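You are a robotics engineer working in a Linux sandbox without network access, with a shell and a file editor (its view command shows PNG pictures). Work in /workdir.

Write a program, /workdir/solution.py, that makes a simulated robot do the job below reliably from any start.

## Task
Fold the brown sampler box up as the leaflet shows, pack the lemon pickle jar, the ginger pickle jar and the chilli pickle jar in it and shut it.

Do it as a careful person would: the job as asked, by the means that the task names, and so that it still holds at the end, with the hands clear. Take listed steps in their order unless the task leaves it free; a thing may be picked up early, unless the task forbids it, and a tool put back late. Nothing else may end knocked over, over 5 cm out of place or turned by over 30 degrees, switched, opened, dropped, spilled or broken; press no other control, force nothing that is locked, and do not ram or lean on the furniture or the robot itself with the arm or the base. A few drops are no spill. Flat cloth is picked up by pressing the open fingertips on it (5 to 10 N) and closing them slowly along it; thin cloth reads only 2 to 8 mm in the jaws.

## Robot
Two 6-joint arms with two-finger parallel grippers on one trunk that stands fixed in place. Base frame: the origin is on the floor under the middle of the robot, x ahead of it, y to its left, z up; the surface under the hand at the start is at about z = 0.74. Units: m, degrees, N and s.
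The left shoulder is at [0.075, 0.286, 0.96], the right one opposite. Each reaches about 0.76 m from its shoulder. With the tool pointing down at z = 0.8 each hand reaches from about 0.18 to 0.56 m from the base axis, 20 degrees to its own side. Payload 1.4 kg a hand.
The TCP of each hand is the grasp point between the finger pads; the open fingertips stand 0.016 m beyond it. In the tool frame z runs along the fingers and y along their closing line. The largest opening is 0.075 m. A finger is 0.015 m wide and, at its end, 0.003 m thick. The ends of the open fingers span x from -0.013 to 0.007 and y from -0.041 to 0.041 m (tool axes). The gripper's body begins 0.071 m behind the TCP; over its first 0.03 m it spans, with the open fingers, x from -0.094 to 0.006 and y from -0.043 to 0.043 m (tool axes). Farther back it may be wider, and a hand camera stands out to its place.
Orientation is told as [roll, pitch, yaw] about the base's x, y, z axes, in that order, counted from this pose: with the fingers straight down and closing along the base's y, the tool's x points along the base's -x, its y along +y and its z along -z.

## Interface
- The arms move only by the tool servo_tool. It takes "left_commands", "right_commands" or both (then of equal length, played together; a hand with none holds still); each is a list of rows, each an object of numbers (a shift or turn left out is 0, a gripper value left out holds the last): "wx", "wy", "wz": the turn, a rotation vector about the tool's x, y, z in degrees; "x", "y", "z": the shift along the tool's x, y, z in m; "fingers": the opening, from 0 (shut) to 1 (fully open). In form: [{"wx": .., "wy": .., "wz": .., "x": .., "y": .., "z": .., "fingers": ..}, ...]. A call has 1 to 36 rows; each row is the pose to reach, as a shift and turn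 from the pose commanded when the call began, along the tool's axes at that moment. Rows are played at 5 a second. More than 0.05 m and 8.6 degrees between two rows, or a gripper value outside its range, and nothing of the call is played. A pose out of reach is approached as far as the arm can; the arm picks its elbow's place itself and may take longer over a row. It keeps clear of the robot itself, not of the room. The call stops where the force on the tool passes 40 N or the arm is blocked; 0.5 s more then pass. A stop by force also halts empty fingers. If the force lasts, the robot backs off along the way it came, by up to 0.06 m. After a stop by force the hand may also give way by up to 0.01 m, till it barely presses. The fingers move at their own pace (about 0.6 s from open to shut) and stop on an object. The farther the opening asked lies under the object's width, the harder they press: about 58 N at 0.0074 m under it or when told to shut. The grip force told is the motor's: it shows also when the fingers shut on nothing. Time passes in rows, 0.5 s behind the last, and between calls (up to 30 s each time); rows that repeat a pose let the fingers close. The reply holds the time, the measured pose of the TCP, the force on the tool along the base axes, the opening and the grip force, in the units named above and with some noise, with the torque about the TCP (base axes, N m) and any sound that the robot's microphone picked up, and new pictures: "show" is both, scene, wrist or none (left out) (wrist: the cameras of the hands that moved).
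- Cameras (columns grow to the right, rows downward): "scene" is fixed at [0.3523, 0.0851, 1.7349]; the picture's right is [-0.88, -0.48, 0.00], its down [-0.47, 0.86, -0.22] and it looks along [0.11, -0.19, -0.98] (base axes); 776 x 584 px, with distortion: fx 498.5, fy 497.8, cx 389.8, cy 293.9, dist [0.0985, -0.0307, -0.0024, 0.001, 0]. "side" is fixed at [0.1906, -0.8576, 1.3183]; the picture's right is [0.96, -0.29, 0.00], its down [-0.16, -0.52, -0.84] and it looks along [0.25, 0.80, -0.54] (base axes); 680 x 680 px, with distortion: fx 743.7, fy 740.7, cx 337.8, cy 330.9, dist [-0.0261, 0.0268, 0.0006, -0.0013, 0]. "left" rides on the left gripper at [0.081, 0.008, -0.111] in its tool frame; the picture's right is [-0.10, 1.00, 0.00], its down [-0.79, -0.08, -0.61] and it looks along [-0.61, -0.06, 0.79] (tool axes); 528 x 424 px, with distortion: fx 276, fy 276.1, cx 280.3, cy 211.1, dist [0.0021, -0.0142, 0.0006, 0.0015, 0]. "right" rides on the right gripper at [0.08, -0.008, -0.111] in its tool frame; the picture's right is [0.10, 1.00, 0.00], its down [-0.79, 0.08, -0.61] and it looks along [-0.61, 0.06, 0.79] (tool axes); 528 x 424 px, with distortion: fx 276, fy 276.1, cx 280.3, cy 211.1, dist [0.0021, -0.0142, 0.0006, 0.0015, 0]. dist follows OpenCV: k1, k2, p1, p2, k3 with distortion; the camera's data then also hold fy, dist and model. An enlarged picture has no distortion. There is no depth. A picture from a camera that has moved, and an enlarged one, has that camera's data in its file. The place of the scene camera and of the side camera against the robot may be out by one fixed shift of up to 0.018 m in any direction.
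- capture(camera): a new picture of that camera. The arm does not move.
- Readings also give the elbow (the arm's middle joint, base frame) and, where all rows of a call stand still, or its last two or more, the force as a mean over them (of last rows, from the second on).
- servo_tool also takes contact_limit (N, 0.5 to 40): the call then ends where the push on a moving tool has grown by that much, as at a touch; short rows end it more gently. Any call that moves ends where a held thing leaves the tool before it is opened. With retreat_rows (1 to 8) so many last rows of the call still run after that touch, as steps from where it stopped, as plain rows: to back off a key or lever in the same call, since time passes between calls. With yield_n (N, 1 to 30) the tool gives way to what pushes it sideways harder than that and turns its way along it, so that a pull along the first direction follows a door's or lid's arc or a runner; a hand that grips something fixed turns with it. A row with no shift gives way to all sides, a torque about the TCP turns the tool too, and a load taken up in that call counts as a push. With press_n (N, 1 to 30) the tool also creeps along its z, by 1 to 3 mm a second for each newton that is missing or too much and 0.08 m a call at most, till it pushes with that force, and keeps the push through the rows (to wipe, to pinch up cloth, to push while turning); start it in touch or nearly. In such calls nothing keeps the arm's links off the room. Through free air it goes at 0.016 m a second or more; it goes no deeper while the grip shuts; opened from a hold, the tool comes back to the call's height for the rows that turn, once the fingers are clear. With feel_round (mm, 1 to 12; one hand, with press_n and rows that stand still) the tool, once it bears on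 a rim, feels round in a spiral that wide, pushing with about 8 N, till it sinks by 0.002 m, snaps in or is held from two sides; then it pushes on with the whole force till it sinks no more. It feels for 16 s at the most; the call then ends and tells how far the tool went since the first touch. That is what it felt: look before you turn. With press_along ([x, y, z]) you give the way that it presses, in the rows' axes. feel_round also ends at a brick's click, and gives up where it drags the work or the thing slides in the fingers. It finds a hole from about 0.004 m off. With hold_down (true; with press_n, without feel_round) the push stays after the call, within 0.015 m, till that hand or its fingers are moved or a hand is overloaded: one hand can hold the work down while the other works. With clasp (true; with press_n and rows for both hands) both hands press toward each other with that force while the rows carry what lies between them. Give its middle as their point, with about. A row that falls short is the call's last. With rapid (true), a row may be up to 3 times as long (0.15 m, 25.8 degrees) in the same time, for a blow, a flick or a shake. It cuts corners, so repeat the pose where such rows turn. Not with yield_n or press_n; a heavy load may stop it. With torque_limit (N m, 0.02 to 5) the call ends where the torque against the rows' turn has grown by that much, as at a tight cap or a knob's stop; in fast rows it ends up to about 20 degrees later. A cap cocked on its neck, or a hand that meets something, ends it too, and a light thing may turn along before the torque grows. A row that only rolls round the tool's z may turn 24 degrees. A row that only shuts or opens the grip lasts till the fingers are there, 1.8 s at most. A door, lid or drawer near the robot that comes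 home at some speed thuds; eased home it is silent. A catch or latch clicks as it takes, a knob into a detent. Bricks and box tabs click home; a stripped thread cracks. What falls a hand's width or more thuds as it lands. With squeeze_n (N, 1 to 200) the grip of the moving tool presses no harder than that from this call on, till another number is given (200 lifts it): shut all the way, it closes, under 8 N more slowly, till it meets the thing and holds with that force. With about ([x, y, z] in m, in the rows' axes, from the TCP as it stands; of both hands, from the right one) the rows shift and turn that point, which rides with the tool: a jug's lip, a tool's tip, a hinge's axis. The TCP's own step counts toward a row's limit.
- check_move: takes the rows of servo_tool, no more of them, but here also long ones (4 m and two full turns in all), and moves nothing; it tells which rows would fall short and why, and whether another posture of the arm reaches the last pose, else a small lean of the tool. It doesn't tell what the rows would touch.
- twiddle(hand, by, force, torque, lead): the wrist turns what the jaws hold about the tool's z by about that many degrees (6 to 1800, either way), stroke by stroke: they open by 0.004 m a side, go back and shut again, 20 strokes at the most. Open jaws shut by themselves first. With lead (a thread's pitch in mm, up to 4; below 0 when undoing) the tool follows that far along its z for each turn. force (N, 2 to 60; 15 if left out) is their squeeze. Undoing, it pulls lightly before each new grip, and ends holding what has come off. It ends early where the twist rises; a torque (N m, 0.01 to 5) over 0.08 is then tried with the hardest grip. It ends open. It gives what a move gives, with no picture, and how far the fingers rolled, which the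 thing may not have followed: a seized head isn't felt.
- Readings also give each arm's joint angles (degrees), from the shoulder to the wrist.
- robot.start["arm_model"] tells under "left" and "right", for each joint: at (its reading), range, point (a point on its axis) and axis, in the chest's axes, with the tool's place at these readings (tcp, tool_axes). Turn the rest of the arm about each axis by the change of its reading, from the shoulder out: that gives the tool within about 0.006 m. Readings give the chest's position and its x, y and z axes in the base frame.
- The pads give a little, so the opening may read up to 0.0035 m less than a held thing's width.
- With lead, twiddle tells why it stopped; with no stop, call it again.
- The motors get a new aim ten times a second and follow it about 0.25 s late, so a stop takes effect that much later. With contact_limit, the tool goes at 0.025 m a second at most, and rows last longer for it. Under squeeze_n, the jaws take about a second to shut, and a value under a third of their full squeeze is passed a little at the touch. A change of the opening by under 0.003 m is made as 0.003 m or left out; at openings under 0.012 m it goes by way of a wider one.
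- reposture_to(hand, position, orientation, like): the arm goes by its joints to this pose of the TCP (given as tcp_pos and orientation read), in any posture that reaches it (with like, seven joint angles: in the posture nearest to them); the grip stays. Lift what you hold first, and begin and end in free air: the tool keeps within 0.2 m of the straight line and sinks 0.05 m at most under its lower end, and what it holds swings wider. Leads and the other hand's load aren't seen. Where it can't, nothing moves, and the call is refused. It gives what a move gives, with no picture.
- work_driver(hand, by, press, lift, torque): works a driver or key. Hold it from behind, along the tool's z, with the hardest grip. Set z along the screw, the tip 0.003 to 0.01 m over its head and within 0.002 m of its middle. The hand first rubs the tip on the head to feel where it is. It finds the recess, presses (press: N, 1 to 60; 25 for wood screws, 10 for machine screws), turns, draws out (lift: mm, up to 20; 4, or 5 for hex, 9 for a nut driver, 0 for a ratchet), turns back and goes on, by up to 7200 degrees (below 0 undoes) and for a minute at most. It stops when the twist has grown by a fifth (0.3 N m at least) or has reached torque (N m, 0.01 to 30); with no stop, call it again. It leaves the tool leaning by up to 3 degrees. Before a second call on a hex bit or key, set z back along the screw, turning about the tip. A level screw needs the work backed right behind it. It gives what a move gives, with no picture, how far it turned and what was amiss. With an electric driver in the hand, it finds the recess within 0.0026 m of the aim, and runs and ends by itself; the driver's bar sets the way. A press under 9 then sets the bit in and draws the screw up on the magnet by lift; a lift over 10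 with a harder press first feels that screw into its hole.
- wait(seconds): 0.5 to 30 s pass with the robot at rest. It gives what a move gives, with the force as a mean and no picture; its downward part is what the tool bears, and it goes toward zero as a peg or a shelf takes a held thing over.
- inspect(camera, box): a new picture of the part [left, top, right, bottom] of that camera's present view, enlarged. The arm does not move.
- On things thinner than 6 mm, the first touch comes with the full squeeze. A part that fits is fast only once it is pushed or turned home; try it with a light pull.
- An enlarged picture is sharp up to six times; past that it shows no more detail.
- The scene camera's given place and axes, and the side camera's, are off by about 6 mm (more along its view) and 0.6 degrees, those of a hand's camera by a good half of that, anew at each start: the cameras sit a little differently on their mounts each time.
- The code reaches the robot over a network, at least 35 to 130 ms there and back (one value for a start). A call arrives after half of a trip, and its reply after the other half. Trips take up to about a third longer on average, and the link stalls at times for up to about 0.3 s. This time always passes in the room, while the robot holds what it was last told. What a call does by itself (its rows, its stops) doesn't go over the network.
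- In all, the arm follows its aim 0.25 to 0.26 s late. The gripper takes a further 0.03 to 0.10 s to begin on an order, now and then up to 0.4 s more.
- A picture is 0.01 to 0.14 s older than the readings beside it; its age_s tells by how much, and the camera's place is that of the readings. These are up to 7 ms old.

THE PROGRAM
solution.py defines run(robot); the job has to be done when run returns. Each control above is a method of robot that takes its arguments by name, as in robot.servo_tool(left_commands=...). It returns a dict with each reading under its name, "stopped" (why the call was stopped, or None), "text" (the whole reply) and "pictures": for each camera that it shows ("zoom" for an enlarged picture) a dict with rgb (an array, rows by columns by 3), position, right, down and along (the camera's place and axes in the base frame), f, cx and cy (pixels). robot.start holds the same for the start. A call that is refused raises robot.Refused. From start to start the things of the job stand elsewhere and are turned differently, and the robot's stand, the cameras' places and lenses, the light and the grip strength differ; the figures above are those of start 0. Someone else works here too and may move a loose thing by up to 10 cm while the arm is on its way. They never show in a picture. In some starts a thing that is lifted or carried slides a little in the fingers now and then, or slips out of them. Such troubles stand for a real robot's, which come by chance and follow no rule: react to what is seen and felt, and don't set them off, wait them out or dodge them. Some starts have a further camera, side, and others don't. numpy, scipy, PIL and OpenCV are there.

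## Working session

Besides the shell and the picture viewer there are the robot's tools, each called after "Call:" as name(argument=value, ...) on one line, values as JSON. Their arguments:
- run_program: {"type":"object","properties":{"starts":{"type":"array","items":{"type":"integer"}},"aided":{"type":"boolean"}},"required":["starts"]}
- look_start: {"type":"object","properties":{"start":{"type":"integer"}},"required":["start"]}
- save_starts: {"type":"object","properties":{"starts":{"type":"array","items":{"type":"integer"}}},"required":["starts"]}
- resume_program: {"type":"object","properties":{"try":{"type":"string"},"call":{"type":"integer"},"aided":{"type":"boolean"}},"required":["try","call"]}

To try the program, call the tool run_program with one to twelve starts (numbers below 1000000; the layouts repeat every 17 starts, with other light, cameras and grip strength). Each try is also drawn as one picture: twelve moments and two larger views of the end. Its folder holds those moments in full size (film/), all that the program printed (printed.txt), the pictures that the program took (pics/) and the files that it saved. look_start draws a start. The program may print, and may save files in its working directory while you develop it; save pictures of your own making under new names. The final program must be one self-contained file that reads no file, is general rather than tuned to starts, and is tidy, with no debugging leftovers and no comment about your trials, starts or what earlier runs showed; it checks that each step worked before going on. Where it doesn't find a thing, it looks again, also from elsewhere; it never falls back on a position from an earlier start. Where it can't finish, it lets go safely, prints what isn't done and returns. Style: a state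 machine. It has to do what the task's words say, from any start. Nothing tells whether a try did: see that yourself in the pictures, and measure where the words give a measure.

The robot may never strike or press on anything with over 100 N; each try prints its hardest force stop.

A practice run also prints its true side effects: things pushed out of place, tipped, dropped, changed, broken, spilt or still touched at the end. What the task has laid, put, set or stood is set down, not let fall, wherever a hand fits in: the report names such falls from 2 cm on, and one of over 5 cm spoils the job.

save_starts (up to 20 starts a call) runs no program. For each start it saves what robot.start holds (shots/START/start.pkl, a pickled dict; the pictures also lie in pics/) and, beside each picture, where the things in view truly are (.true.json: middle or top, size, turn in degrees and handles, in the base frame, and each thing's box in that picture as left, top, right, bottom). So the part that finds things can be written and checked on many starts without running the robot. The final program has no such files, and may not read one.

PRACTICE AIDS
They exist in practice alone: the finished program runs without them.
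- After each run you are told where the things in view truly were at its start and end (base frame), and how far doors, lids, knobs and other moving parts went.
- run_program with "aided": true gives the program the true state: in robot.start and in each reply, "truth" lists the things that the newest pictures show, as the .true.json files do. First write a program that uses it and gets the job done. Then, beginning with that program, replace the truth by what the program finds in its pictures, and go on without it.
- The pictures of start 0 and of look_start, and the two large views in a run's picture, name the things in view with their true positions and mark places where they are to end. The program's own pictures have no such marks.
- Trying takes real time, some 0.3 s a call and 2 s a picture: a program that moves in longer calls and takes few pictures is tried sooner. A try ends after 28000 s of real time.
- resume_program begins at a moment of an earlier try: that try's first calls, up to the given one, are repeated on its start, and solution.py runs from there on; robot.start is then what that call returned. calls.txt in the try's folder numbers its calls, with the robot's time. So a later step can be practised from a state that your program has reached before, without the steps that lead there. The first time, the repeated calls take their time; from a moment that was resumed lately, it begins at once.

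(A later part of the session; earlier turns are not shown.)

View /workdir/v/a.png

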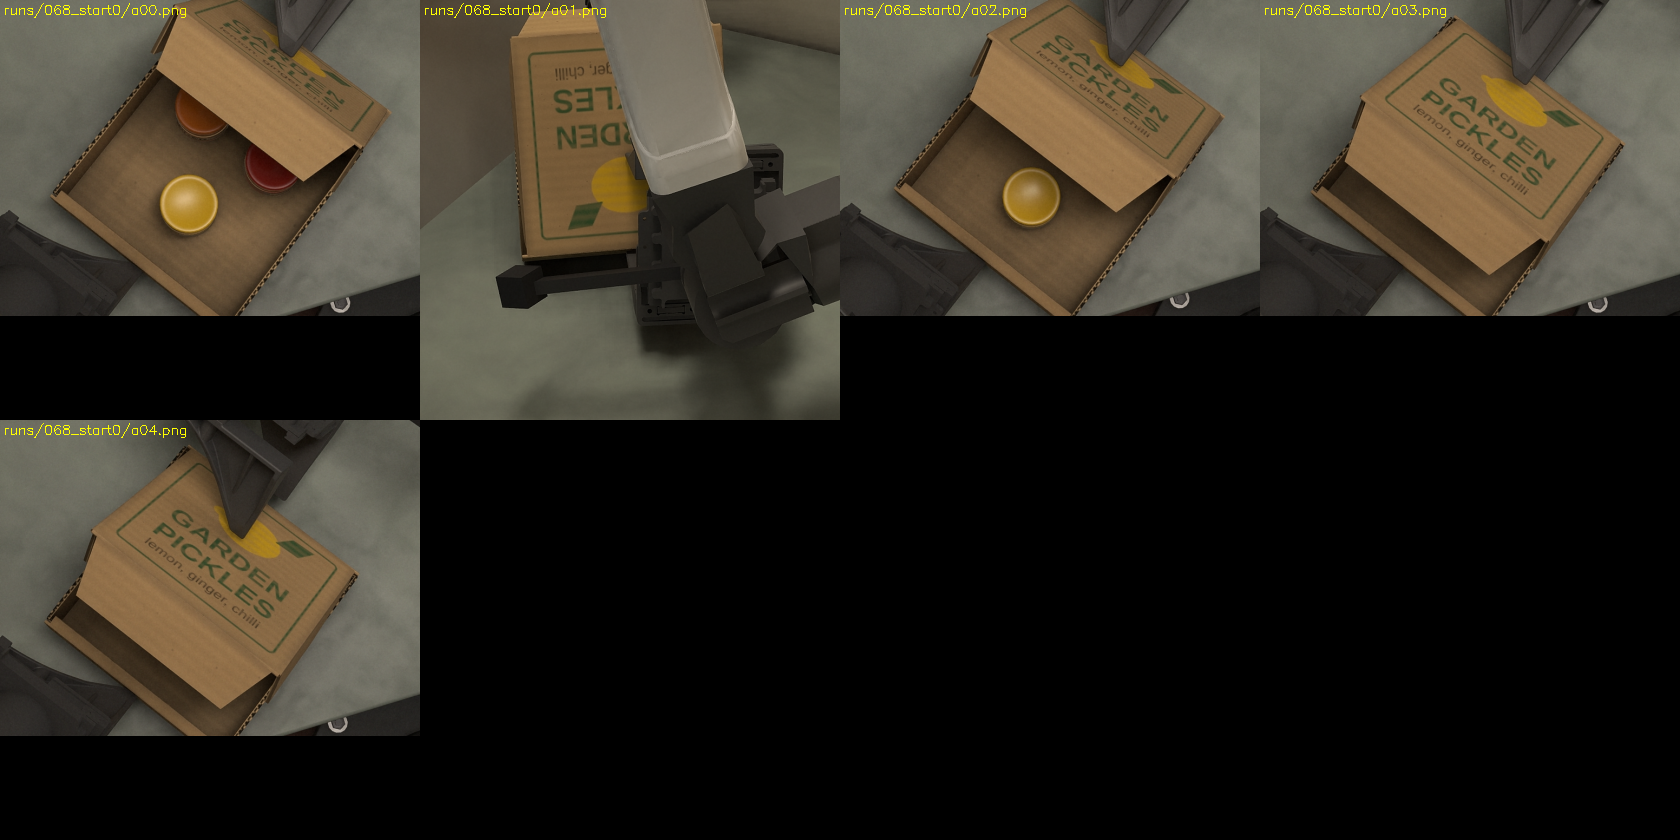

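```bash
cd /workdir; ls
```

```text
e1.py
e10.py
e11.py
e12.py
e13.py
e14.py
e15.py
e16.py
e17.py
e18.py
e19.py
e2.py
e20.py
e21.py
e22.py
e23.py
e24.py
e25.py
e26.py
e3.py
e4.py
e5.py
e6.py
e7.py
e8.py
e9.py
fit.py
geo.py
kin.py
lib0.py
lib1.py
off.py
pics
prim.py
rect.py
runs
sheet.py
shots
show.sh
solution.py
srch.py
start0
t1.py
tk.py
topview.py
v
```

```bash
cd /workdir; cat lib1.py
```

```text
import math, pickle
import numpy as np, cv2
from scipy.spatial.transform import Rotation as Rot
np.set_printoptions(precision=4, suppress=True, linewidth=160)
DOWN = np.diag([-1.0, 1.0, -1.0])
HANDS = ('left', 'right')
def unit(v):
    v = np.asarray(v, float); return v / np.linalg.norm(v)
def rot(axis, deg):
    return Rot.from_rotvec(unit(axis) * math.radians(deg)).as_matrix()
def rpy(r, p, y):
    return Rot.from_euler('xyz', [r, p, y], degrees=True).as_matrix() @ DOWN
def to_rpy(R):
    return Rot.from_matrix(R @ DOWN).as_euler('xyz', degrees=True)
def rvec(R):
    return np.degrees(Rot.from_matrix(R).as_rotvec())

class Kin:
    """Forward and inverse kinematics of one arm, from the robot's own arm model."""
    USED = [0, 1, 3, 4, 5, 6]
    def __init__(s, model, chest):
        s.q0 = np.radians(np.array(model['at'])[s.USED])
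        s.lim = np.radians(np.array(model['range'])[s.USED])
        s.pt = np.array(model['point'])[s.USED] + chest
        s.ax = np.array([unit(model['axis'][i]) for i in s.USED])
        s.tcp = np.array(model['tcp']) + chest
        U, _, V = np.linalg.svd(np.array(model['tool_axes']).T)
        s.R0 = U @ V
        s.K = [np.array([[0, -a[2], a[1]], [a[2], 0, -a[0]], [-a[1], a[0], 0]]) for a in s.ax]
    def fk(s, q):
        R = np.eye(3); t = np.zeros(3); pts = []; axs = []
        for i in range(6):
            pts.append(R @ s.pt[i] + t); axs.append(R @ s.ax[i])
            d = q[i] - s.q0[i]; K = s.K[i]
            Q = np.eye(3) + math.sin(d) * K + (1 - math.cos(d)) * (K @ K)
            t = t + R @ (s.pt[i] - Q @ s.pt[i]); R = R @ Q
        return R @ s.tcp + t, R @ s.R0, np.array(pts), np.array(axs)
    def jac(s, q):
        p, R, pts, axs = s.fk(q)
        return p, R, np.vstack([np.cross(axs, p - pts).T, axs.T])
    def seed(s, p, R):
        best = None
        for j6 in (0, -1.3, 1.3):
            w = p - R[:, 2] * .15 - s.pt[0]; q = np.array([math.atan2(w[1], w[0]), .6, 1.7, .5, 1.57, j6]); q[0] *= np.sign(s.ax[0][2])
            q, m = s.ik(p, R, q)
            if best is None or m > best[1]: best = q, m
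            if m > 0: break
        return best[0]
    def ik(s, p, R, q=None):
        q = np.array(s.q0 if q is None else q, float)
        for _ in range(60):
            p1, R1, J = s.jac(q)
            e = np.r_[p - p1, 0.2 * Rot.from_matrix(R @ R1.T).as_rotvec()]
            if np.linalg.norm(e) < 1e-4: break
            J[3:] *= 0.2
            dq = np.linalg.solve(J.T @ J + 1e-4 * np.eye(6), J.T @ e)
            q += dq * min(1, 0.4 / np.abs(dq).max()); q[2] = max(q[2], 0.01)
        q = (q + math.pi) % (2 * math.pi) - math.pi
        margin = np.degrees(np.minimum(q - s.lim[:, 0], s.lim[:, 1] - q))
        return q, (margin.min() if np.linalg.norm(e) < 1e-3 else -99)

STIFF = np.array([250, 400, 350, 11, 12, 10.0])
TIP = 0.016
class Short(Exception): pass
def W(p=None, R=None, f=None, F=None, at=None): return (p, R, f, F, at)
class Rig:
    def __init__(s, robot, start):
        import glob
        s.robot = robot; s.last = robot.start; s.rec = []; s.allow = False; s.k = 0
        s.shot = pickle.load(open('/workdir/shots/%d/start.pkl' % start, 'rb')); s.cams = s.shot['pictures']
        s.kin = {h: Kin(s.shot['arm_model'][h], np.array([0, 0, .96])) for h in HANDS}
        s.cmd = {h: s.meas(h) for h in HANDS}
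        if s.last['time'] > .5:
            best = None
            for f in sorted(glob.glob('/workdir/runs/*_start%d/rec.pkl' % start)):
                for cmd, l in pickle.load(open(f, 'rb')):
                    d = abs(l['time'] - s.last['time']) * .005 + sum(np.linalg.norm(np.array(l[h + '_tcp_pos']) - s.last[h + '_tcp_pos']) for h in HANDS)
                    if best is None or d <= best[0]: best = (d, cmd, f)
            s.cmd = dict(best[1]); print('resumed', round(best[0], 4), best[2])
        s.see(robot.capture(camera='scene')['truth'])
    def see(s, truth):
        s.truth = truth
        if any(t['name'] == 'brown sampler box' for t in truth): s.B = Box(truth)
        s.ang = {**getattr(s, 'ang', {}), **{t['name'][18:]: t['now'] for t in truth if 'now' in t}}
    def meas(s, h): return np.array(s.last[h + '_tcp_pos']), rpy(*s.last[h + '_orientation'])
    def q(s, h): return np.radians(np.array(s.last[h + '_joint angles'])[Kin.USED])
    def force(s, h): return np.array(s.last[h + '_ft_force'])
    def torque(s, h): return np.array(s.last[h + '_torque'])
    def width(s, h): return s.last[h + '_width']
    def grip(s, h): return s.last[h + '_grip_force']
    def loaded(s, h, p, R, F, at):
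        k = s.kin[h]; q, _ = k.ik(p, R, s.q(h)); p0, R0, J = k.jac(q)
        at = p + R[:, 2] * TIP if at is None else at
        p1, R1 = k.fk(q + J.T @ np.r_[F, np.cross(at - p, F)] / STIFF)[:2]
        return p + p1 - p0, R1 @ R0.T @ R
    def dense(s, h, way, step, turn):
        p0, R0 = s.cmd[h]; out = []
        for p1, R1, f, F, at in way:
            p1 = p0 if p1 is None else np.asarray(p1, float); R1 = R0 if R1 is None else R1
            if F is not None: p1, R1 = s.loaded(h, p1, R1, np.asarray(F, float), at)
            rv = Rot.from_matrix(R0.T @ R1).as_rotvec()
            n = max(1, math.ceil(np.linalg.norm(p1 - p0) / step - 1e-6), math.ceil(math.degrees(np.linalg.norm(rv)) / turn - 1e-6))
            for k in range(1, n + 1):
                out.append((p0 + (p1 - p0) * k / n, R0 @ Rot.from_rotvec(rv * k / n).as_matrix(), f))
            p0, R0 = p1, R1
        return out
    def go(s, h=None, way=None, step=0.04, turn=8.5, say=None, **kw):
        if h: kw[h] = way
        ways = {h: s.dense(h, kw.pop(h), step, turn) for h in HANDS if h in kw}
        n = max(len(w) for w in ways.values())
        for h in ways: ways[h] += [ways[h][-1]] * (n - len(ways[h]))
        for a in range(0, n, 36):
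            args = dict(kw)
            for h, w in ways.items():
                p0, R0 = s.cmd[h]; rows = []
                for p, R, f in w[a:a + 36]:
                    row = dict(zip(('x', 'y', 'z', 'wx', 'wy', 'wz'), map(float, [*(R0.T @ (p - p0)), *rvec(R0.T @ R)])))
                    if f is not None: row['fingers'] = float(min(1, max(0, f / .075)))
                    rows.append(row)
                args[h + '_commands'] = rows
            s.last = s.robot.servo_tool(**args)
            odd = [l for l in s.last['text'].split('\n') if not l.startswith(('left_', 'right_', 'chest', 'time', 'left joints', 'right joints', 'stops so far'))]
            bad = s.last['stopped'] or 'out of reach' in s.last['text']; soft = 'held thing left' in s.last['text']
            for h, w in ways.items():
                s.cmd[h] = s.meas(h) if bad else w[a:a + 36][-1][:2]
            s.rec.append((dict(s.cmd), {k: v for k, v in s.last.items() if k != 'pictures'})); pickle.dump(s.rec, open('rec.pkl', 'wb'))
            if odd: print('   !', ' | '.join(odd).replace('out of reach, approached as far as the arm can','OOR').replace('; the commanded pose is now the measured one','').replace(' (the readings are from after the stop)','')[:230])
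            if soft:
                k = int(s.last['text'].split('stopped in row ')[1].split()[0]); return s.go(say=say, **kw, **{h: [W(p, R, f) for p, R, f in w[min(a + k, n - 1):]] for h, w in ways.items()})
            if bad and not s.allow:
                for h in ways: s.tell(h, say or '')
                raise Short()
            if bad: break
        if say is not None:
            for h in ways: s.tell(h, say)
        return s.last
    def tell(s, h, say=''):
        p, R = s.meas(h); B = s.B; r = lambda x, n=0: ' '.join(('%%.%df' % n) % v for v in x)
        print('%-7s t%.1f %s tip(%s) z(%s) F(%s) T(%s) w%.1f g%.0f' % (say, s.last['time'], h[0], r(B.L(p + R[:, 2] * TIP)), r(B.R.T @ R[:, 2], 2), r(B.R.T @ s.force(h)), r(B.R.T @ s.torque(h), 1), s.width(h) * 1000, s.grip(h)))
    def look(s, cam, centre=(0, 0, 20), half=.16, box=None, name=''):
        if cam in HANDS: box = box or (70, 50, 490, 386)
        else:
            c = s.cams[cam]; X = s.B.P(*centre); uv = project(c, X); r = half * c['f'] / ((X - c['position']) @ c['along'])
            H, Wd = c['rgb'].shape[:2]; rx = r * Wd / H
            box = [max(0, uv[0] - rx), max(0, uv[1] - r), min(Wd, uv[0] + rx), min(H, uv[1] + r)]
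        out = s.robot.inspect(camera=cam, box=[int(b) for b in box]); p = out['pictures']['zoom']; s.see(out['truth'])
        cv2.imwrite('a%02d.png' % s.k, p['rgb'][:, :, ::-1]); print('  >>', s.k, name, angles(out['truth'])); s.k += 1
        return p
    def squeeze(s, h, n, tries=5):
        for i in range(tries):
            w0 = s.width(h); s.go(h, [W(f=0)], squeeze_n=n)
            if s.grip(h) > .75 * n and abs(s.width(h) - w0) < .002 or s.width(h) < .001: break
        s.tell(h, 'squeeze')
class Box:
    def __init__(s, truth):
        T = {t['name']: t for t in truth}; b = T['brown sampler box']
        s.c = np.array([*b['centre'][:2], 0.74]); s.R = rot([0, 0, 1], b['yaw'] - 90)
    def P(s, u, v, z=0): return s.c + s.R @ np.array([u, v, z]) / 1000
    def D(s, u, v, z=0): return s.R @ unit([u, v, z])
    def L(s, p): return s.R.T @ (p - s.c) * 1000
def frame(z, x):
    z = unit(z); x = unit(np.asarray(x, float) - z * (z @ x)); return np.stack([x, np.cross(z, x), z], 1)
UP = np.array([0, 0, 1.0])
class Hinge:
    """O on the crease, o outward, n inside normal, cam = side of the camera along the crease."""
    def __init__(s, O, o, n, cam): s.O, s.o, s.n, s.x = O, o, n, cam
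    def dir(s, e): return s.o * math.cos(math.radians(e)) + s.n * math.sin(math.radians(e))
    def R(s, e, pitch=0):
        c, t = math.cos(math.radians(pitch)), math.sin(math.radians(pitch))
        return frame(-s.dir(e) * c - s.x * t, s.x)
    def pt(s, a, b=0): return s.O + (s.o * a + s.n * b) / 1000
    def inner(s, tip, e, w, f=None, F=None, pitch=0, at=None):
        R = s.R(e, pitch); mid = tip + s.dir(e - 90) * w / 2000
        return W(mid - R[:, 2] * TIP, R, (w if f is None else f) / 1000, F, mid if at == 'mid' else tip)
    def arc(s, e, f, r=22, pitch=0, F=None, side=0):
        R = s.R(e, pitch); return W(s.O + s.dir(e) * r / 1000 + s.dir(e + 90) * side / 1000 - R[:, 2] * TIP, R, f / 1000, F)
def steps(a, b, d=8): return list(np.linspace(a, b, int(math.ceil(abs(b - a) / d)) + 1))[1:]
def project(p, X):
    d = X - p['position']; z = d @ p['along']; x = d @ p['right'] / z; y = d @ p['down'] / z
    if 'dist' in p:
        k1, k2, p1, p2, k3 = p['dist']; r = x * x + y * y; f = 1 + k1 * r + k2 * r * r + k3 * r ** 3
        x, y = x * f + 2 * p1 * x * y + p2 * (r + 2 * x * x), y * f + p1 * (r + 2 * y * y) + 2 * p2 * x * y
    return np.stack([p['f'] * x + p['cx'], p.get('fy', p['f']) * y + p['cy']], -1)

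_seen = {}
def angles(truth):
    out = {t['name'][18:].replace('left ', 'L').replace('right ', 'R').replace('front ear','fe').replace('back ear','be').replace('lid wing','wing').replace(' wall','').replace('wall ','').replace('lid flap','flap'): t['now'] for t in truth if 'now' in t}
    txt = ' '.join('%s=%.0f' % (k, v) for k, v in sorted(out.items()) if abs(v - _seen.get(k, 0)) > 1)
    _seen.update({k: v for k, v in out.items() if abs(v - _seen.get(k, 0)) > 1})
    for t in truth:
        if t['name'] == 'brown sampler box':
            b = np.r_[np.array(t['centre']) * 1000, t['yaw'] - 90, t['tilt']]
            if np.abs(b - _seen.get('box', 0)).max() > 1.5: txt += ' box ' + ' '.join('%.0f' % x for x in b); _seen['box'] = b
    return txt
import builtins
_log = open('log.txt', 'w')
def print(*a): builtins.print(*a, file=_log, flush=True)
def run(robot):
    try: main(robot)
    except Short: print('MOVE FELL SHORT')
```

```bash
cd /workdir; cat prim.py; cat e26.py
```

```text
def tips(g, h, H):
    p, R = g.meas(h); y = R[:, 1] * np.sign(R[:, 1] @ H.o); m = p + R[:, 2] * TIP
    return m - y * g.width(h) / 2, m + y * g.width(h) / 2
def claw(g, h, H, L, top=145, P=28, S=24, stages=5, e=87.0, look=False):
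    """H.O on the card's mid plane at the crease, L = flap width"""
    w = min(75, L + 24); a0 = L + 10 - w
    g.go(h, [H.inner(H.pt(a0, 25), e, w), H.inner(H.pt(a0, 6), e, w)])
    def press(a, e, w, n=P): return H.inner(H.pt(a, 0), e, w, F=-H.n * n, at='mid')
    g.go(h, [H.inner(H.pt(a0, 1), e, w), press(a0, e, w, 10), press(a0, e, w, 20)], say='press')
    axis = np.cross(H.o, H.n)
    for i in range(6):
        F = g.force(h) @ H.n; cp = (g.torque(h) @ axis) / max(F, 5) * 1000
        print('   cp', round(cp), round(F), e)
        if -w * .25 < cp < w * .2: break
        e += 1.0 if cp > 0 else -1.0
        g.go(h, [press(a0, e, w, 20)])
    e -= 1
    g.go(h, [press(-12, e, L + 12, P * .8), press(-5, e, L + 4, P)], say='close')
    g.squeeze(h, S)
    for stage in range(stages):
        tip = tips(g, h, H)[0]; w = g.width(h) * 1000
        if w < 8: break
        g.go(h, [H.inner(tip, x, w, 0, F=-H.n * P) for x in [e + 2] + steps(e + 2, top, 6) + [top] * 3], say='lift')
        if look: g.look(h)
        if g.width(h) * 1000 < w - 10: return False
        e = 89; back = tip - H.o * .007
        g.go(h, [H.inner(tip, top, L + 8, F=-H.n * P * .5)] * 2 + [H.inner(tip + H.n * .005, top, L + 10)] + [H.inner(back + H.n * .007, x, L + 16) for x in steps(top, e)], say='back')
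        if look: g.look(h)
        g.go(h, [H.inner(back, e, L + 14, F=-H.n * P * .5), H.inner(back, e, w + 5, F=-H.n * P)]); g.squeeze(h, S)
        if look: g.look(h)
    return g.width(h) < .008
def bend(g, h, H, e, top, back, hold, pitch=0, r=15):
    g.go(h, [H.arc(e, 14, r=2), H.arc(e, 14, r=r, pitch=pitch), H.arc(e, 0, r=r, pitch=pitch), H.arc(e, 0, r=r, pitch=pitch)], squeeze_n=200, say='pinch')
    g.go(h, [H.arc(x, 0, r=r, pitch=pitch) for x in steps(e, top)], say='bend')
    if hold: g.robot.wait(seconds=hold)
    g.look(h, name='bent')
    g.go(h, [H.arc(x, 0, r=r, pitch=pitch) for x in steps(top, back)] + [H.arc(back, 30, r=r + 5, pitch=pitch), H.arc(back, 30, r=75, pitch=pitch)], say='back'); g.look(h, name='free')
def finger_cloud():
    pts = []
    for t in np.arange(0, 72, 2.0):
        y = 2.5 + .19 * t if t < 25 else 7.3 + .47 * (t - 25)
        for x, k in ((5, 1), (-7, 1), (-7 - t / 2, .7), (-7 - t, .4)): pts += [(x, y * k, -t), (x, -y * k, -t)]
    return np.array(pts) / 1000
FINGER = finger_cloud()
def pushing(H, e, R, r, s, span, L, M, f=0):
    """finger behind the flap at angle e; contact about r mm from the crease, tip s mm along H.x; flap reaches span along H.x"""
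    d, m = H.dir(e), H.dir(e + 90); P = FINGER @ R.T
    pd, pm, pa = P @ d * 1000, P @ m * 1000, P @ H.x * 1000 + s
    rt = r
    for _ in range(3):
        ok = (pa > span[0]) & (pa < span[1]) & (pd + rt < L); ok[:2] = True
        top = pm[ok].max(); wt = np.exp((pm[ok] - top) / 3); wt /= wt.sum(); rt = r - wt @ pd[ok]
    tip = H.O + (d * rt + H.x * s - m * (top + 1.5)) / 1000
    return W(tip - R[:, 2] * TIP, R, f, m * M / r * 1000 if M else None, tip + wt @ P[ok])
def tipW(tip, R, f=0, F=None): return W(np.asarray(tip) - R[:, 2] * TIP, R, f, F)
def up(g, h, z=.86):
    p, R = g.cmd[h]; return W([p[0], p[1], max(p[2], z)], R)
def land(g, h, tip, R, f=0, n=18):
    g.go(h, [tipW(tip + UP * z / 1000, R, f) for z in (16, 12, 9, 6, 3, 0, -2)])
    for i in range(3):
        if g.force(h)[2] > 8 or g.meas(h)[0][2] - g.cmd[h][0][2] > .003: break
        g.go(h, [W(g.cmd[h][0] - UP * .002), W(g.cmd[h][0] - UP * .004)])
    p, Rm = g.meas(h); tip = np.r_[tip[:2], (p + Rm[:, 2] * TIP)[2]]
    g.go(h, [tipW(tip, R, f, F=-UP * n)], say='land'); return tip
def hold(g, h, tip, R, n=18):
    g.go(h, [up(g, h), tipW(tip + UP * .11, R), tipW(tip + UP * .02, R)]); return land(g, h, tip, R, 0, n)
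def margin(g, h, way): return round(min(g.kin[h].ik(w[0], w[1], g.q(h))[1] for w in way))
def ear(g, h, t, s, R, top=140, lean=8, r=38, e0=-22):
    B = g.B; ax = B.D(0, s * math.sin(math.radians(lean)), math.cos(math.radians(lean)))
    H = Hinge(B.P(t * 83.2, s * 81.5, 1.5), B.D(t, 0), np.cross(B.D(1, 0), ax) * s, ax)
    way = [pushing(H, e, R, r, 24, (0, 48), 57, 0.1 * min(1, max(0, e) / 90)) for e in [e0] + steps(e0, top, 9)]
    print('ear margin', margin(g, h, way))
    g.go(h, [up(g, h), W(way[0][0] + UP * .04, R, 0), way[0]], say='by ear')
    g.go(h, way + [way[-1]] * 5, say='ear'); g.look('side', name='ear bent')
    back = [pushing(H, e, R, 38, 28, (0, 48), 57, 0) for e in steps(top, 70, 15)]
    g.go(h, back + [W(back[-1][0] + UP * .06, R)], say='off')
def yawR(az, pitch=0):
    """tool down, camera behind, facing azimuth az, pointing forward by pitch"""
    return rot(UP, az) @ rot([0, 1, 0], -pitch) @ DOWN
BASE = {'left': np.array([.06, .3, 0]), 'right': np.array([.06, -.3, 0])}
def radial(h, p): d = p - BASE[h]; return math.degrees(math.atan2(d[1], d[0]))
def refresh(g): g.see(g.robot.capture(camera='scene')['truth']); return g.B
def carry(g, h, c, u, lift=.003):
    B = g.B; p, R = g.cmd[h]; u0 = math.degrees(math.atan2(B.R[1, 0], B.R[0, 0])); way = [W(p + UP * lift, R)]
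    for k in np.linspace(0, 1, 9)[1:]:
        Q = rot(UP, (u - u0) * k); way.append(W(B.c + (np.r_[c, .74] - B.c) * k + Q @ (p - B.c) + UP * lift, Q @ R))
    g.go(h, way + [W(way[-1][0] - UP * lift, way[-1][1])], step=.02, turn=5, say='carry')
def off(g, h, to=None, R=None):
    p, R0 = g.cmd[h]; way = [W(p + UP * .02, R0), W([p[0], p[1], max(p[2] + .02, .85)], R0)]
    g.go(h, way + ([tipW(to, R0 if R is None else R)] if to is not None else []))
def chain(H, a, psi, r, out=1.5):
    return H.O + (H.dir(a) * 49.1 + H.dir(a + psi / 2) * 6.9 + H.dir(a + psi) * r + H.dir(a + psi - 90) * out) / 1000
def cs(a): return math.cos(math.radians(a)), math.sin(math.radians(a))
def lidline(B, back, lid):
    """lid hinge point, direction along the lid, inside normal"""
    c, s = cs(back); O = B.P(-86.5 - 48.9 * c, 0, 1.5 + 48.9 * s); c, s = cs(back + lid)
    return O, B.D(-c, 0, s), B.D(s, 0, c)
def wingW(B, back, lid, s, a, kap, f, sl=122, r=20, out=0):
    O, ax, n = lidline(B, back, lid); c, t = cs(a); d = B.D(0, s) * c + n * t; ck, sk = cs(kap)
    R = frame(-(ax * ck + d * sk), ax * sk - d * ck)
    return tipW(O + B.D(0, s) * .077 + ax * sl / 1000 + d * r / 1000 - R[:, 2] * out / 1000, R, f / 1000)
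def tilt(g, h, a):
    B = g.B; p, R = g.cmd[h]; O = B.P(88, 0, 0)
    return [W(O + Q @ (p - O), Q @ R) for Q in [rot(B.D(0, 1), x) for x in steps(0, a, 4)]]
def fly(g, h, *targets):
    k = g.kin[h]; q0, _ = k.ik(*g.cmd[h], g.q(h)); out = []
    for w in targets:
        q1, m = k.ik(w[0], w[1], k.seed(w[0], w[1]))
        if m < 1: print('fly margin', round(m), np.degrees(q1).round())
        n = int(np.degrees(np.abs(q1 - q0)).max() / 7) + 1
        out += [W(*k.fk(q0 + (q1 - q0) * i / n)[:2], w[2]) for i in range(1, n)] + [w]; q0 = q1
    return out
def flapW(B, back, lid, a, pitch, f, v=25, r=18, out=0):
    O, ax, n = lidline(B, back, lid); H = Hinge(O + ax * .163 + B.D(0, 1) * v / 1000, ax, n, B.D(0, 1))
    w = H.arc(a, f, r=r, pitch=pitch); return W(w[0] - w[1][:, 2] * out / 1000, w[1], w[2])
def wingS(B, back, lid, s, v, nin, nout, f=None, sl=122):
    O, ax, n = lidline(B, back, lid); R = frame(-ax, -B.D(0, s))
    return tipW(O + B.D(0, s) * v / 1000 + ax * sl / 1000 + n * (nin + nout) / 2000, R, (nin - nout if f is None else f) / 1000)
def lidpose(g):
    from scipy.optimize import least_squares
    T = {t['name'][18:]: t for t in g.truth}
    def res(x):
        O, ax, n = lidline(g.B, *x); r = [(x[0] - 30) * .02, (x[1] - 40) * .02]
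        if 'lid' in T: r += [*(O + ax * .0815 - T['lid']['centre']) * 1000, (x[1] - T['lid']['now']) * 3]
        if 'back wall' in T: r += [(x[0] - T['back wall']['now']) * 3]
        if 'lid flap' in T: c, s = cs(T['lid flap']['now']); r += [*(O + ax * (.163 + .02 * c) + n * .02 * s - T['lid flap']['centre']) * 1000]
        return r
    x = least_squares(res, [30, 40]); print('   lid', x.x.round(), round(x.cost)); return x.x
def cornerW(B, a, lean, F=None, w=70, d=16, push=0):
    c, s = cs(a); C = B.P(-86.5 - 49.5 * c - 2 * s + push, 0, 1.5 + 49.5 * s - c); c, s = cs(lean)
    R = frame(B.D(s, 0, -c), B.D(-1, 0)); tip = C + R[:, 2] * d / 1000 + R[:, 0] * (7 + d) / 1000
    return W(tip - R[:, 2] * TIP, R, w / 1000, F, C)
def tuckW(B, th, a, e=50, r=27, w=42, v=0):
    c, s = cs(th); E = B.P(-86.5 + 163 * c, v, 50.4 + 163 * s); c, s = cs(th - a); tip = E + B.D(c, 0, s) * r / 1000 + B.D(-s, 0, c) * .003
    c, s = cs(e); R = frame(B.D(-c, 0, -s), B.D(0, 1)); return W(tip + B.D(-s, 0, c) * w / 2000 - R[:, 2] * TIP, R, w / 1000)
def packjar(g, h, c, pitch, to):
    B = g.B; c = np.r_[c, .766]; R = yawR(radial(h, c), pitch)
    g.go(h, fly(g, h, W(c + UP * .1 - R[:, 2] * .03, R, .075)) + [W(c - R[:, 2] * .05, R), W(c, R)], say='at jar')
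    g.go(h, [W(f=0)] * 3, say='grip'); g.go(h, [W(c + UP * .09, R)]); g.robot.wait(seconds=1)
    az = math.degrees(math.atan2(B.R[1, 0], B.R[0, 0])) - 90; R2 = yawR(az, pitch); p = B.P(*to, 30)
    g.go(h, [W(p + UP * .09, R2), W(p + UP * .02, R2), W(p + UP * .005, R2), W(p, R2), W(p, R2)], say='set')
    g.go(h, [W(f=.054)] * 2 + [W(p + UP * .05, R2), W(p + UP * .11, R2)])
def main(robot):
    g=Rig(robot,0); B=g.B; h='right'
    tv=lambda n='': g.look('scene',(0,0,50),half=.12,name=n)
    H=Hinge(B.P(86.5,0,1.5),B.D(1,0),UP,B.D(0,1))
    def Lt(u,z,e=50,F=None,v=0): return tipW(B.P(u,v,z),H.R(e),0,F)
    V=0; F=Hinge(B.P(-86.5,V,1.5),B.D(-1,0),UP,B.D(0,1))
    def lo(tip,e,w,Fo=None):
        R=F.R(e); return W(tip+F.dir(e+90)*w/2000-R[:,2]*TIP,R,w/1000,Fo,tip)
    def T(u,z,e=16,w=75,M=0): return lo(B.P(u,V,z),e,w,B.D(1,0,-.3)*M if M else None)
    g.go('left',[Lt(87,44)])
    g.go(h,fly(g,h,T(-345,200,75),T(-335,60,45))+[T(-280,20,35),T(-220,12,24),T(-190,11,18),T(-160,11),T(-122,11),T(-119,19),T(-116,27)],say='low'); tv(); g.look('side',(-100,0,60))
    for U in ([(-112,31,2),(-108,33,3),(-104,34,4)],[(-100,34,5),(-96,34,6),(-92,34,7),(-88,34,7),(-88,34,7)]):
        g.go(left=[Lt(87,44,F=-B.D(1,0)*m) for u,z,m in U],right=[T(u,z,M=m) for u,z,m in U],say=str(U[-1][0])); tv()
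    for e0,e in ((16,45),(45,57)):
        g.go(h,[T(-88,34,x,75,6) for x in steps(e0,e,5)],say=str(e)); tv()
    g.look('left')
```

```bash
cd /workdir; cat show.sh; cat sheet.py; cat off.py; ls runs | tail -8; ls runs/068_start0; cat runs/068_start0/log.txt; ./show.sh a 3 520 >/dev/null; ls v | head -50
```

```text
#!/bin/bash
# show.sh prefix cols width
cd /workdir; d=${4:-$(ls -d runs/* | tail -1)}; rm -f v/a.png; ls $d/${1:-a}*.png >/dev/null 2>&1 && python3 sheet.py v/a.png ${2:-4} ${3:-480} $d/${1:-a}*.png; cat $d/log.txt
import sys, cv2, numpy as np
def sheet(files, out, cols=3, w=None):
    ims=[cv2.imread(f) for f in files]
    if w: ims=[cv2.resize(i,(w,int(i.shape[0]*w/i.shape[1])),interpolation=cv2.INTER_AREA) for i in ims]
    H=max(i.shape[0] for i in ims); W=max(i.shape[1] for i in ims)
    rows=(len(ims)+cols-1)//cols
    S=np.zeros((rows*H,cols*W,3),np.uint8)
    for k,(i,f) in enumerate(zip(ims,files)):
        r,c=divmod(k,cols); S[r*H:r*H+i.shape[0],c*W:c*W+i.shape[1]]=i
        cv2.putText(S,f[-28:],(c*W+3,r*H+14),0,0.45,(0,255,255),1)
    cv2.imwrite(out,S)
if __name__=='__main__':
    sheet(sys.argv[4:],sys.argv[1],int(sys.argv[2]),int(sys.argv[3]) or None)
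import builtins, pickle
src=open('lib1.py').read().split('import builtins')[0]+open('prim.py').read()
exec(src)
shot=pickle.load(open('shots/0/start.pkl','rb'))
K={h:Kin(shot['arm_model'][h],np.array([0,0,.96])) for h in HANDS}
def mkB(x,y,u): return Box([{'name':'brown sampler box','centre':[x,y,.741],'yaw':u+90}])
def ik(h,w):
    best=None
    az=math.radians(radial(h,w[0]))
    for q0 in (K[h].q0,):
        q,m=K[h].ik(w[0],w[1],q0)
        if best is None or m>best[1]: best=(q,m)
    return np.round(np.degrees(best[0])).astype(int).tolist(),round(best[1])
061_start0
062_start0
063_start0
064_start0
065_start0
066_start0
067_start0
068_start0
a00.png
a01.png
a02.png
a03.png
a04.png
calls.txt
film
film.png
log.txt
pics
printed.txt
rec.pkl
solution.py
resumed 0.0004 /workdir/runs/065_start0/rec.pkl
low     t575.9 r tip(-105 0 63) z(0.96 0.00 -0.27) F(-1 -3 -2) T(0.0 0.0 0.0) w74.9 g0
  >> 0  Lbe=94 Lfe=90 Lwing=92 Rbe=91 Rfe=90 Rwing=86 back=40 front=90 inner=99 lid=74 top=80 box 402 -40 741 81 0
  >> 1  
-104    t577.6 l tip(83 -2 44) z(-0.65 0.01 -0.76) F(3 3 0) T(-0.0 -0.1 -0.0) w0.0 g41
-104    t577.6 r tip(-95 1 67) z(0.96 -0.02 -0.29) F(-3 -2 -3) T(-0.0 0.0 0.0) w74.9 g1
  >> 2  back=60 lid=60 box 402 -43 741 81 0
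-88     t579.4 l tip(85 -2 44) z(-0.65 0.00 -0.76) F(6 -4 -0) T(0.0 -0.0 0.0) w0.0 g41
-88     t579.4 r tip(-75 1 71) z(0.96 -0.02 -0.28) F(-8 -0 2) T(0.0 0.3 0.1) w74.9 g0
  >> 3  Rwing=84 back=91 lid=40
45      t581.5 r tip(-59 1 70) z(0.74 0.00 -0.67) F(-23 2 10) T(-0.1 -0.8 -0.0) w74.2 g0
  >> 4  Lbe=103 Rbe=103 Rfe=91 Rwing=83 box 402 -35 741 81 0
   ! stopped in row 3 (right hand): the force on the tool passed its limit at 47 N
57      t583.0 r tip(-66 3 74) z(0.65 0.03 -0.76) F(-5 3 6) T(0.0 -0.1 0.1) w74.9 g0
MOVE FELL SHORT
a.png
b.png
c.png
```

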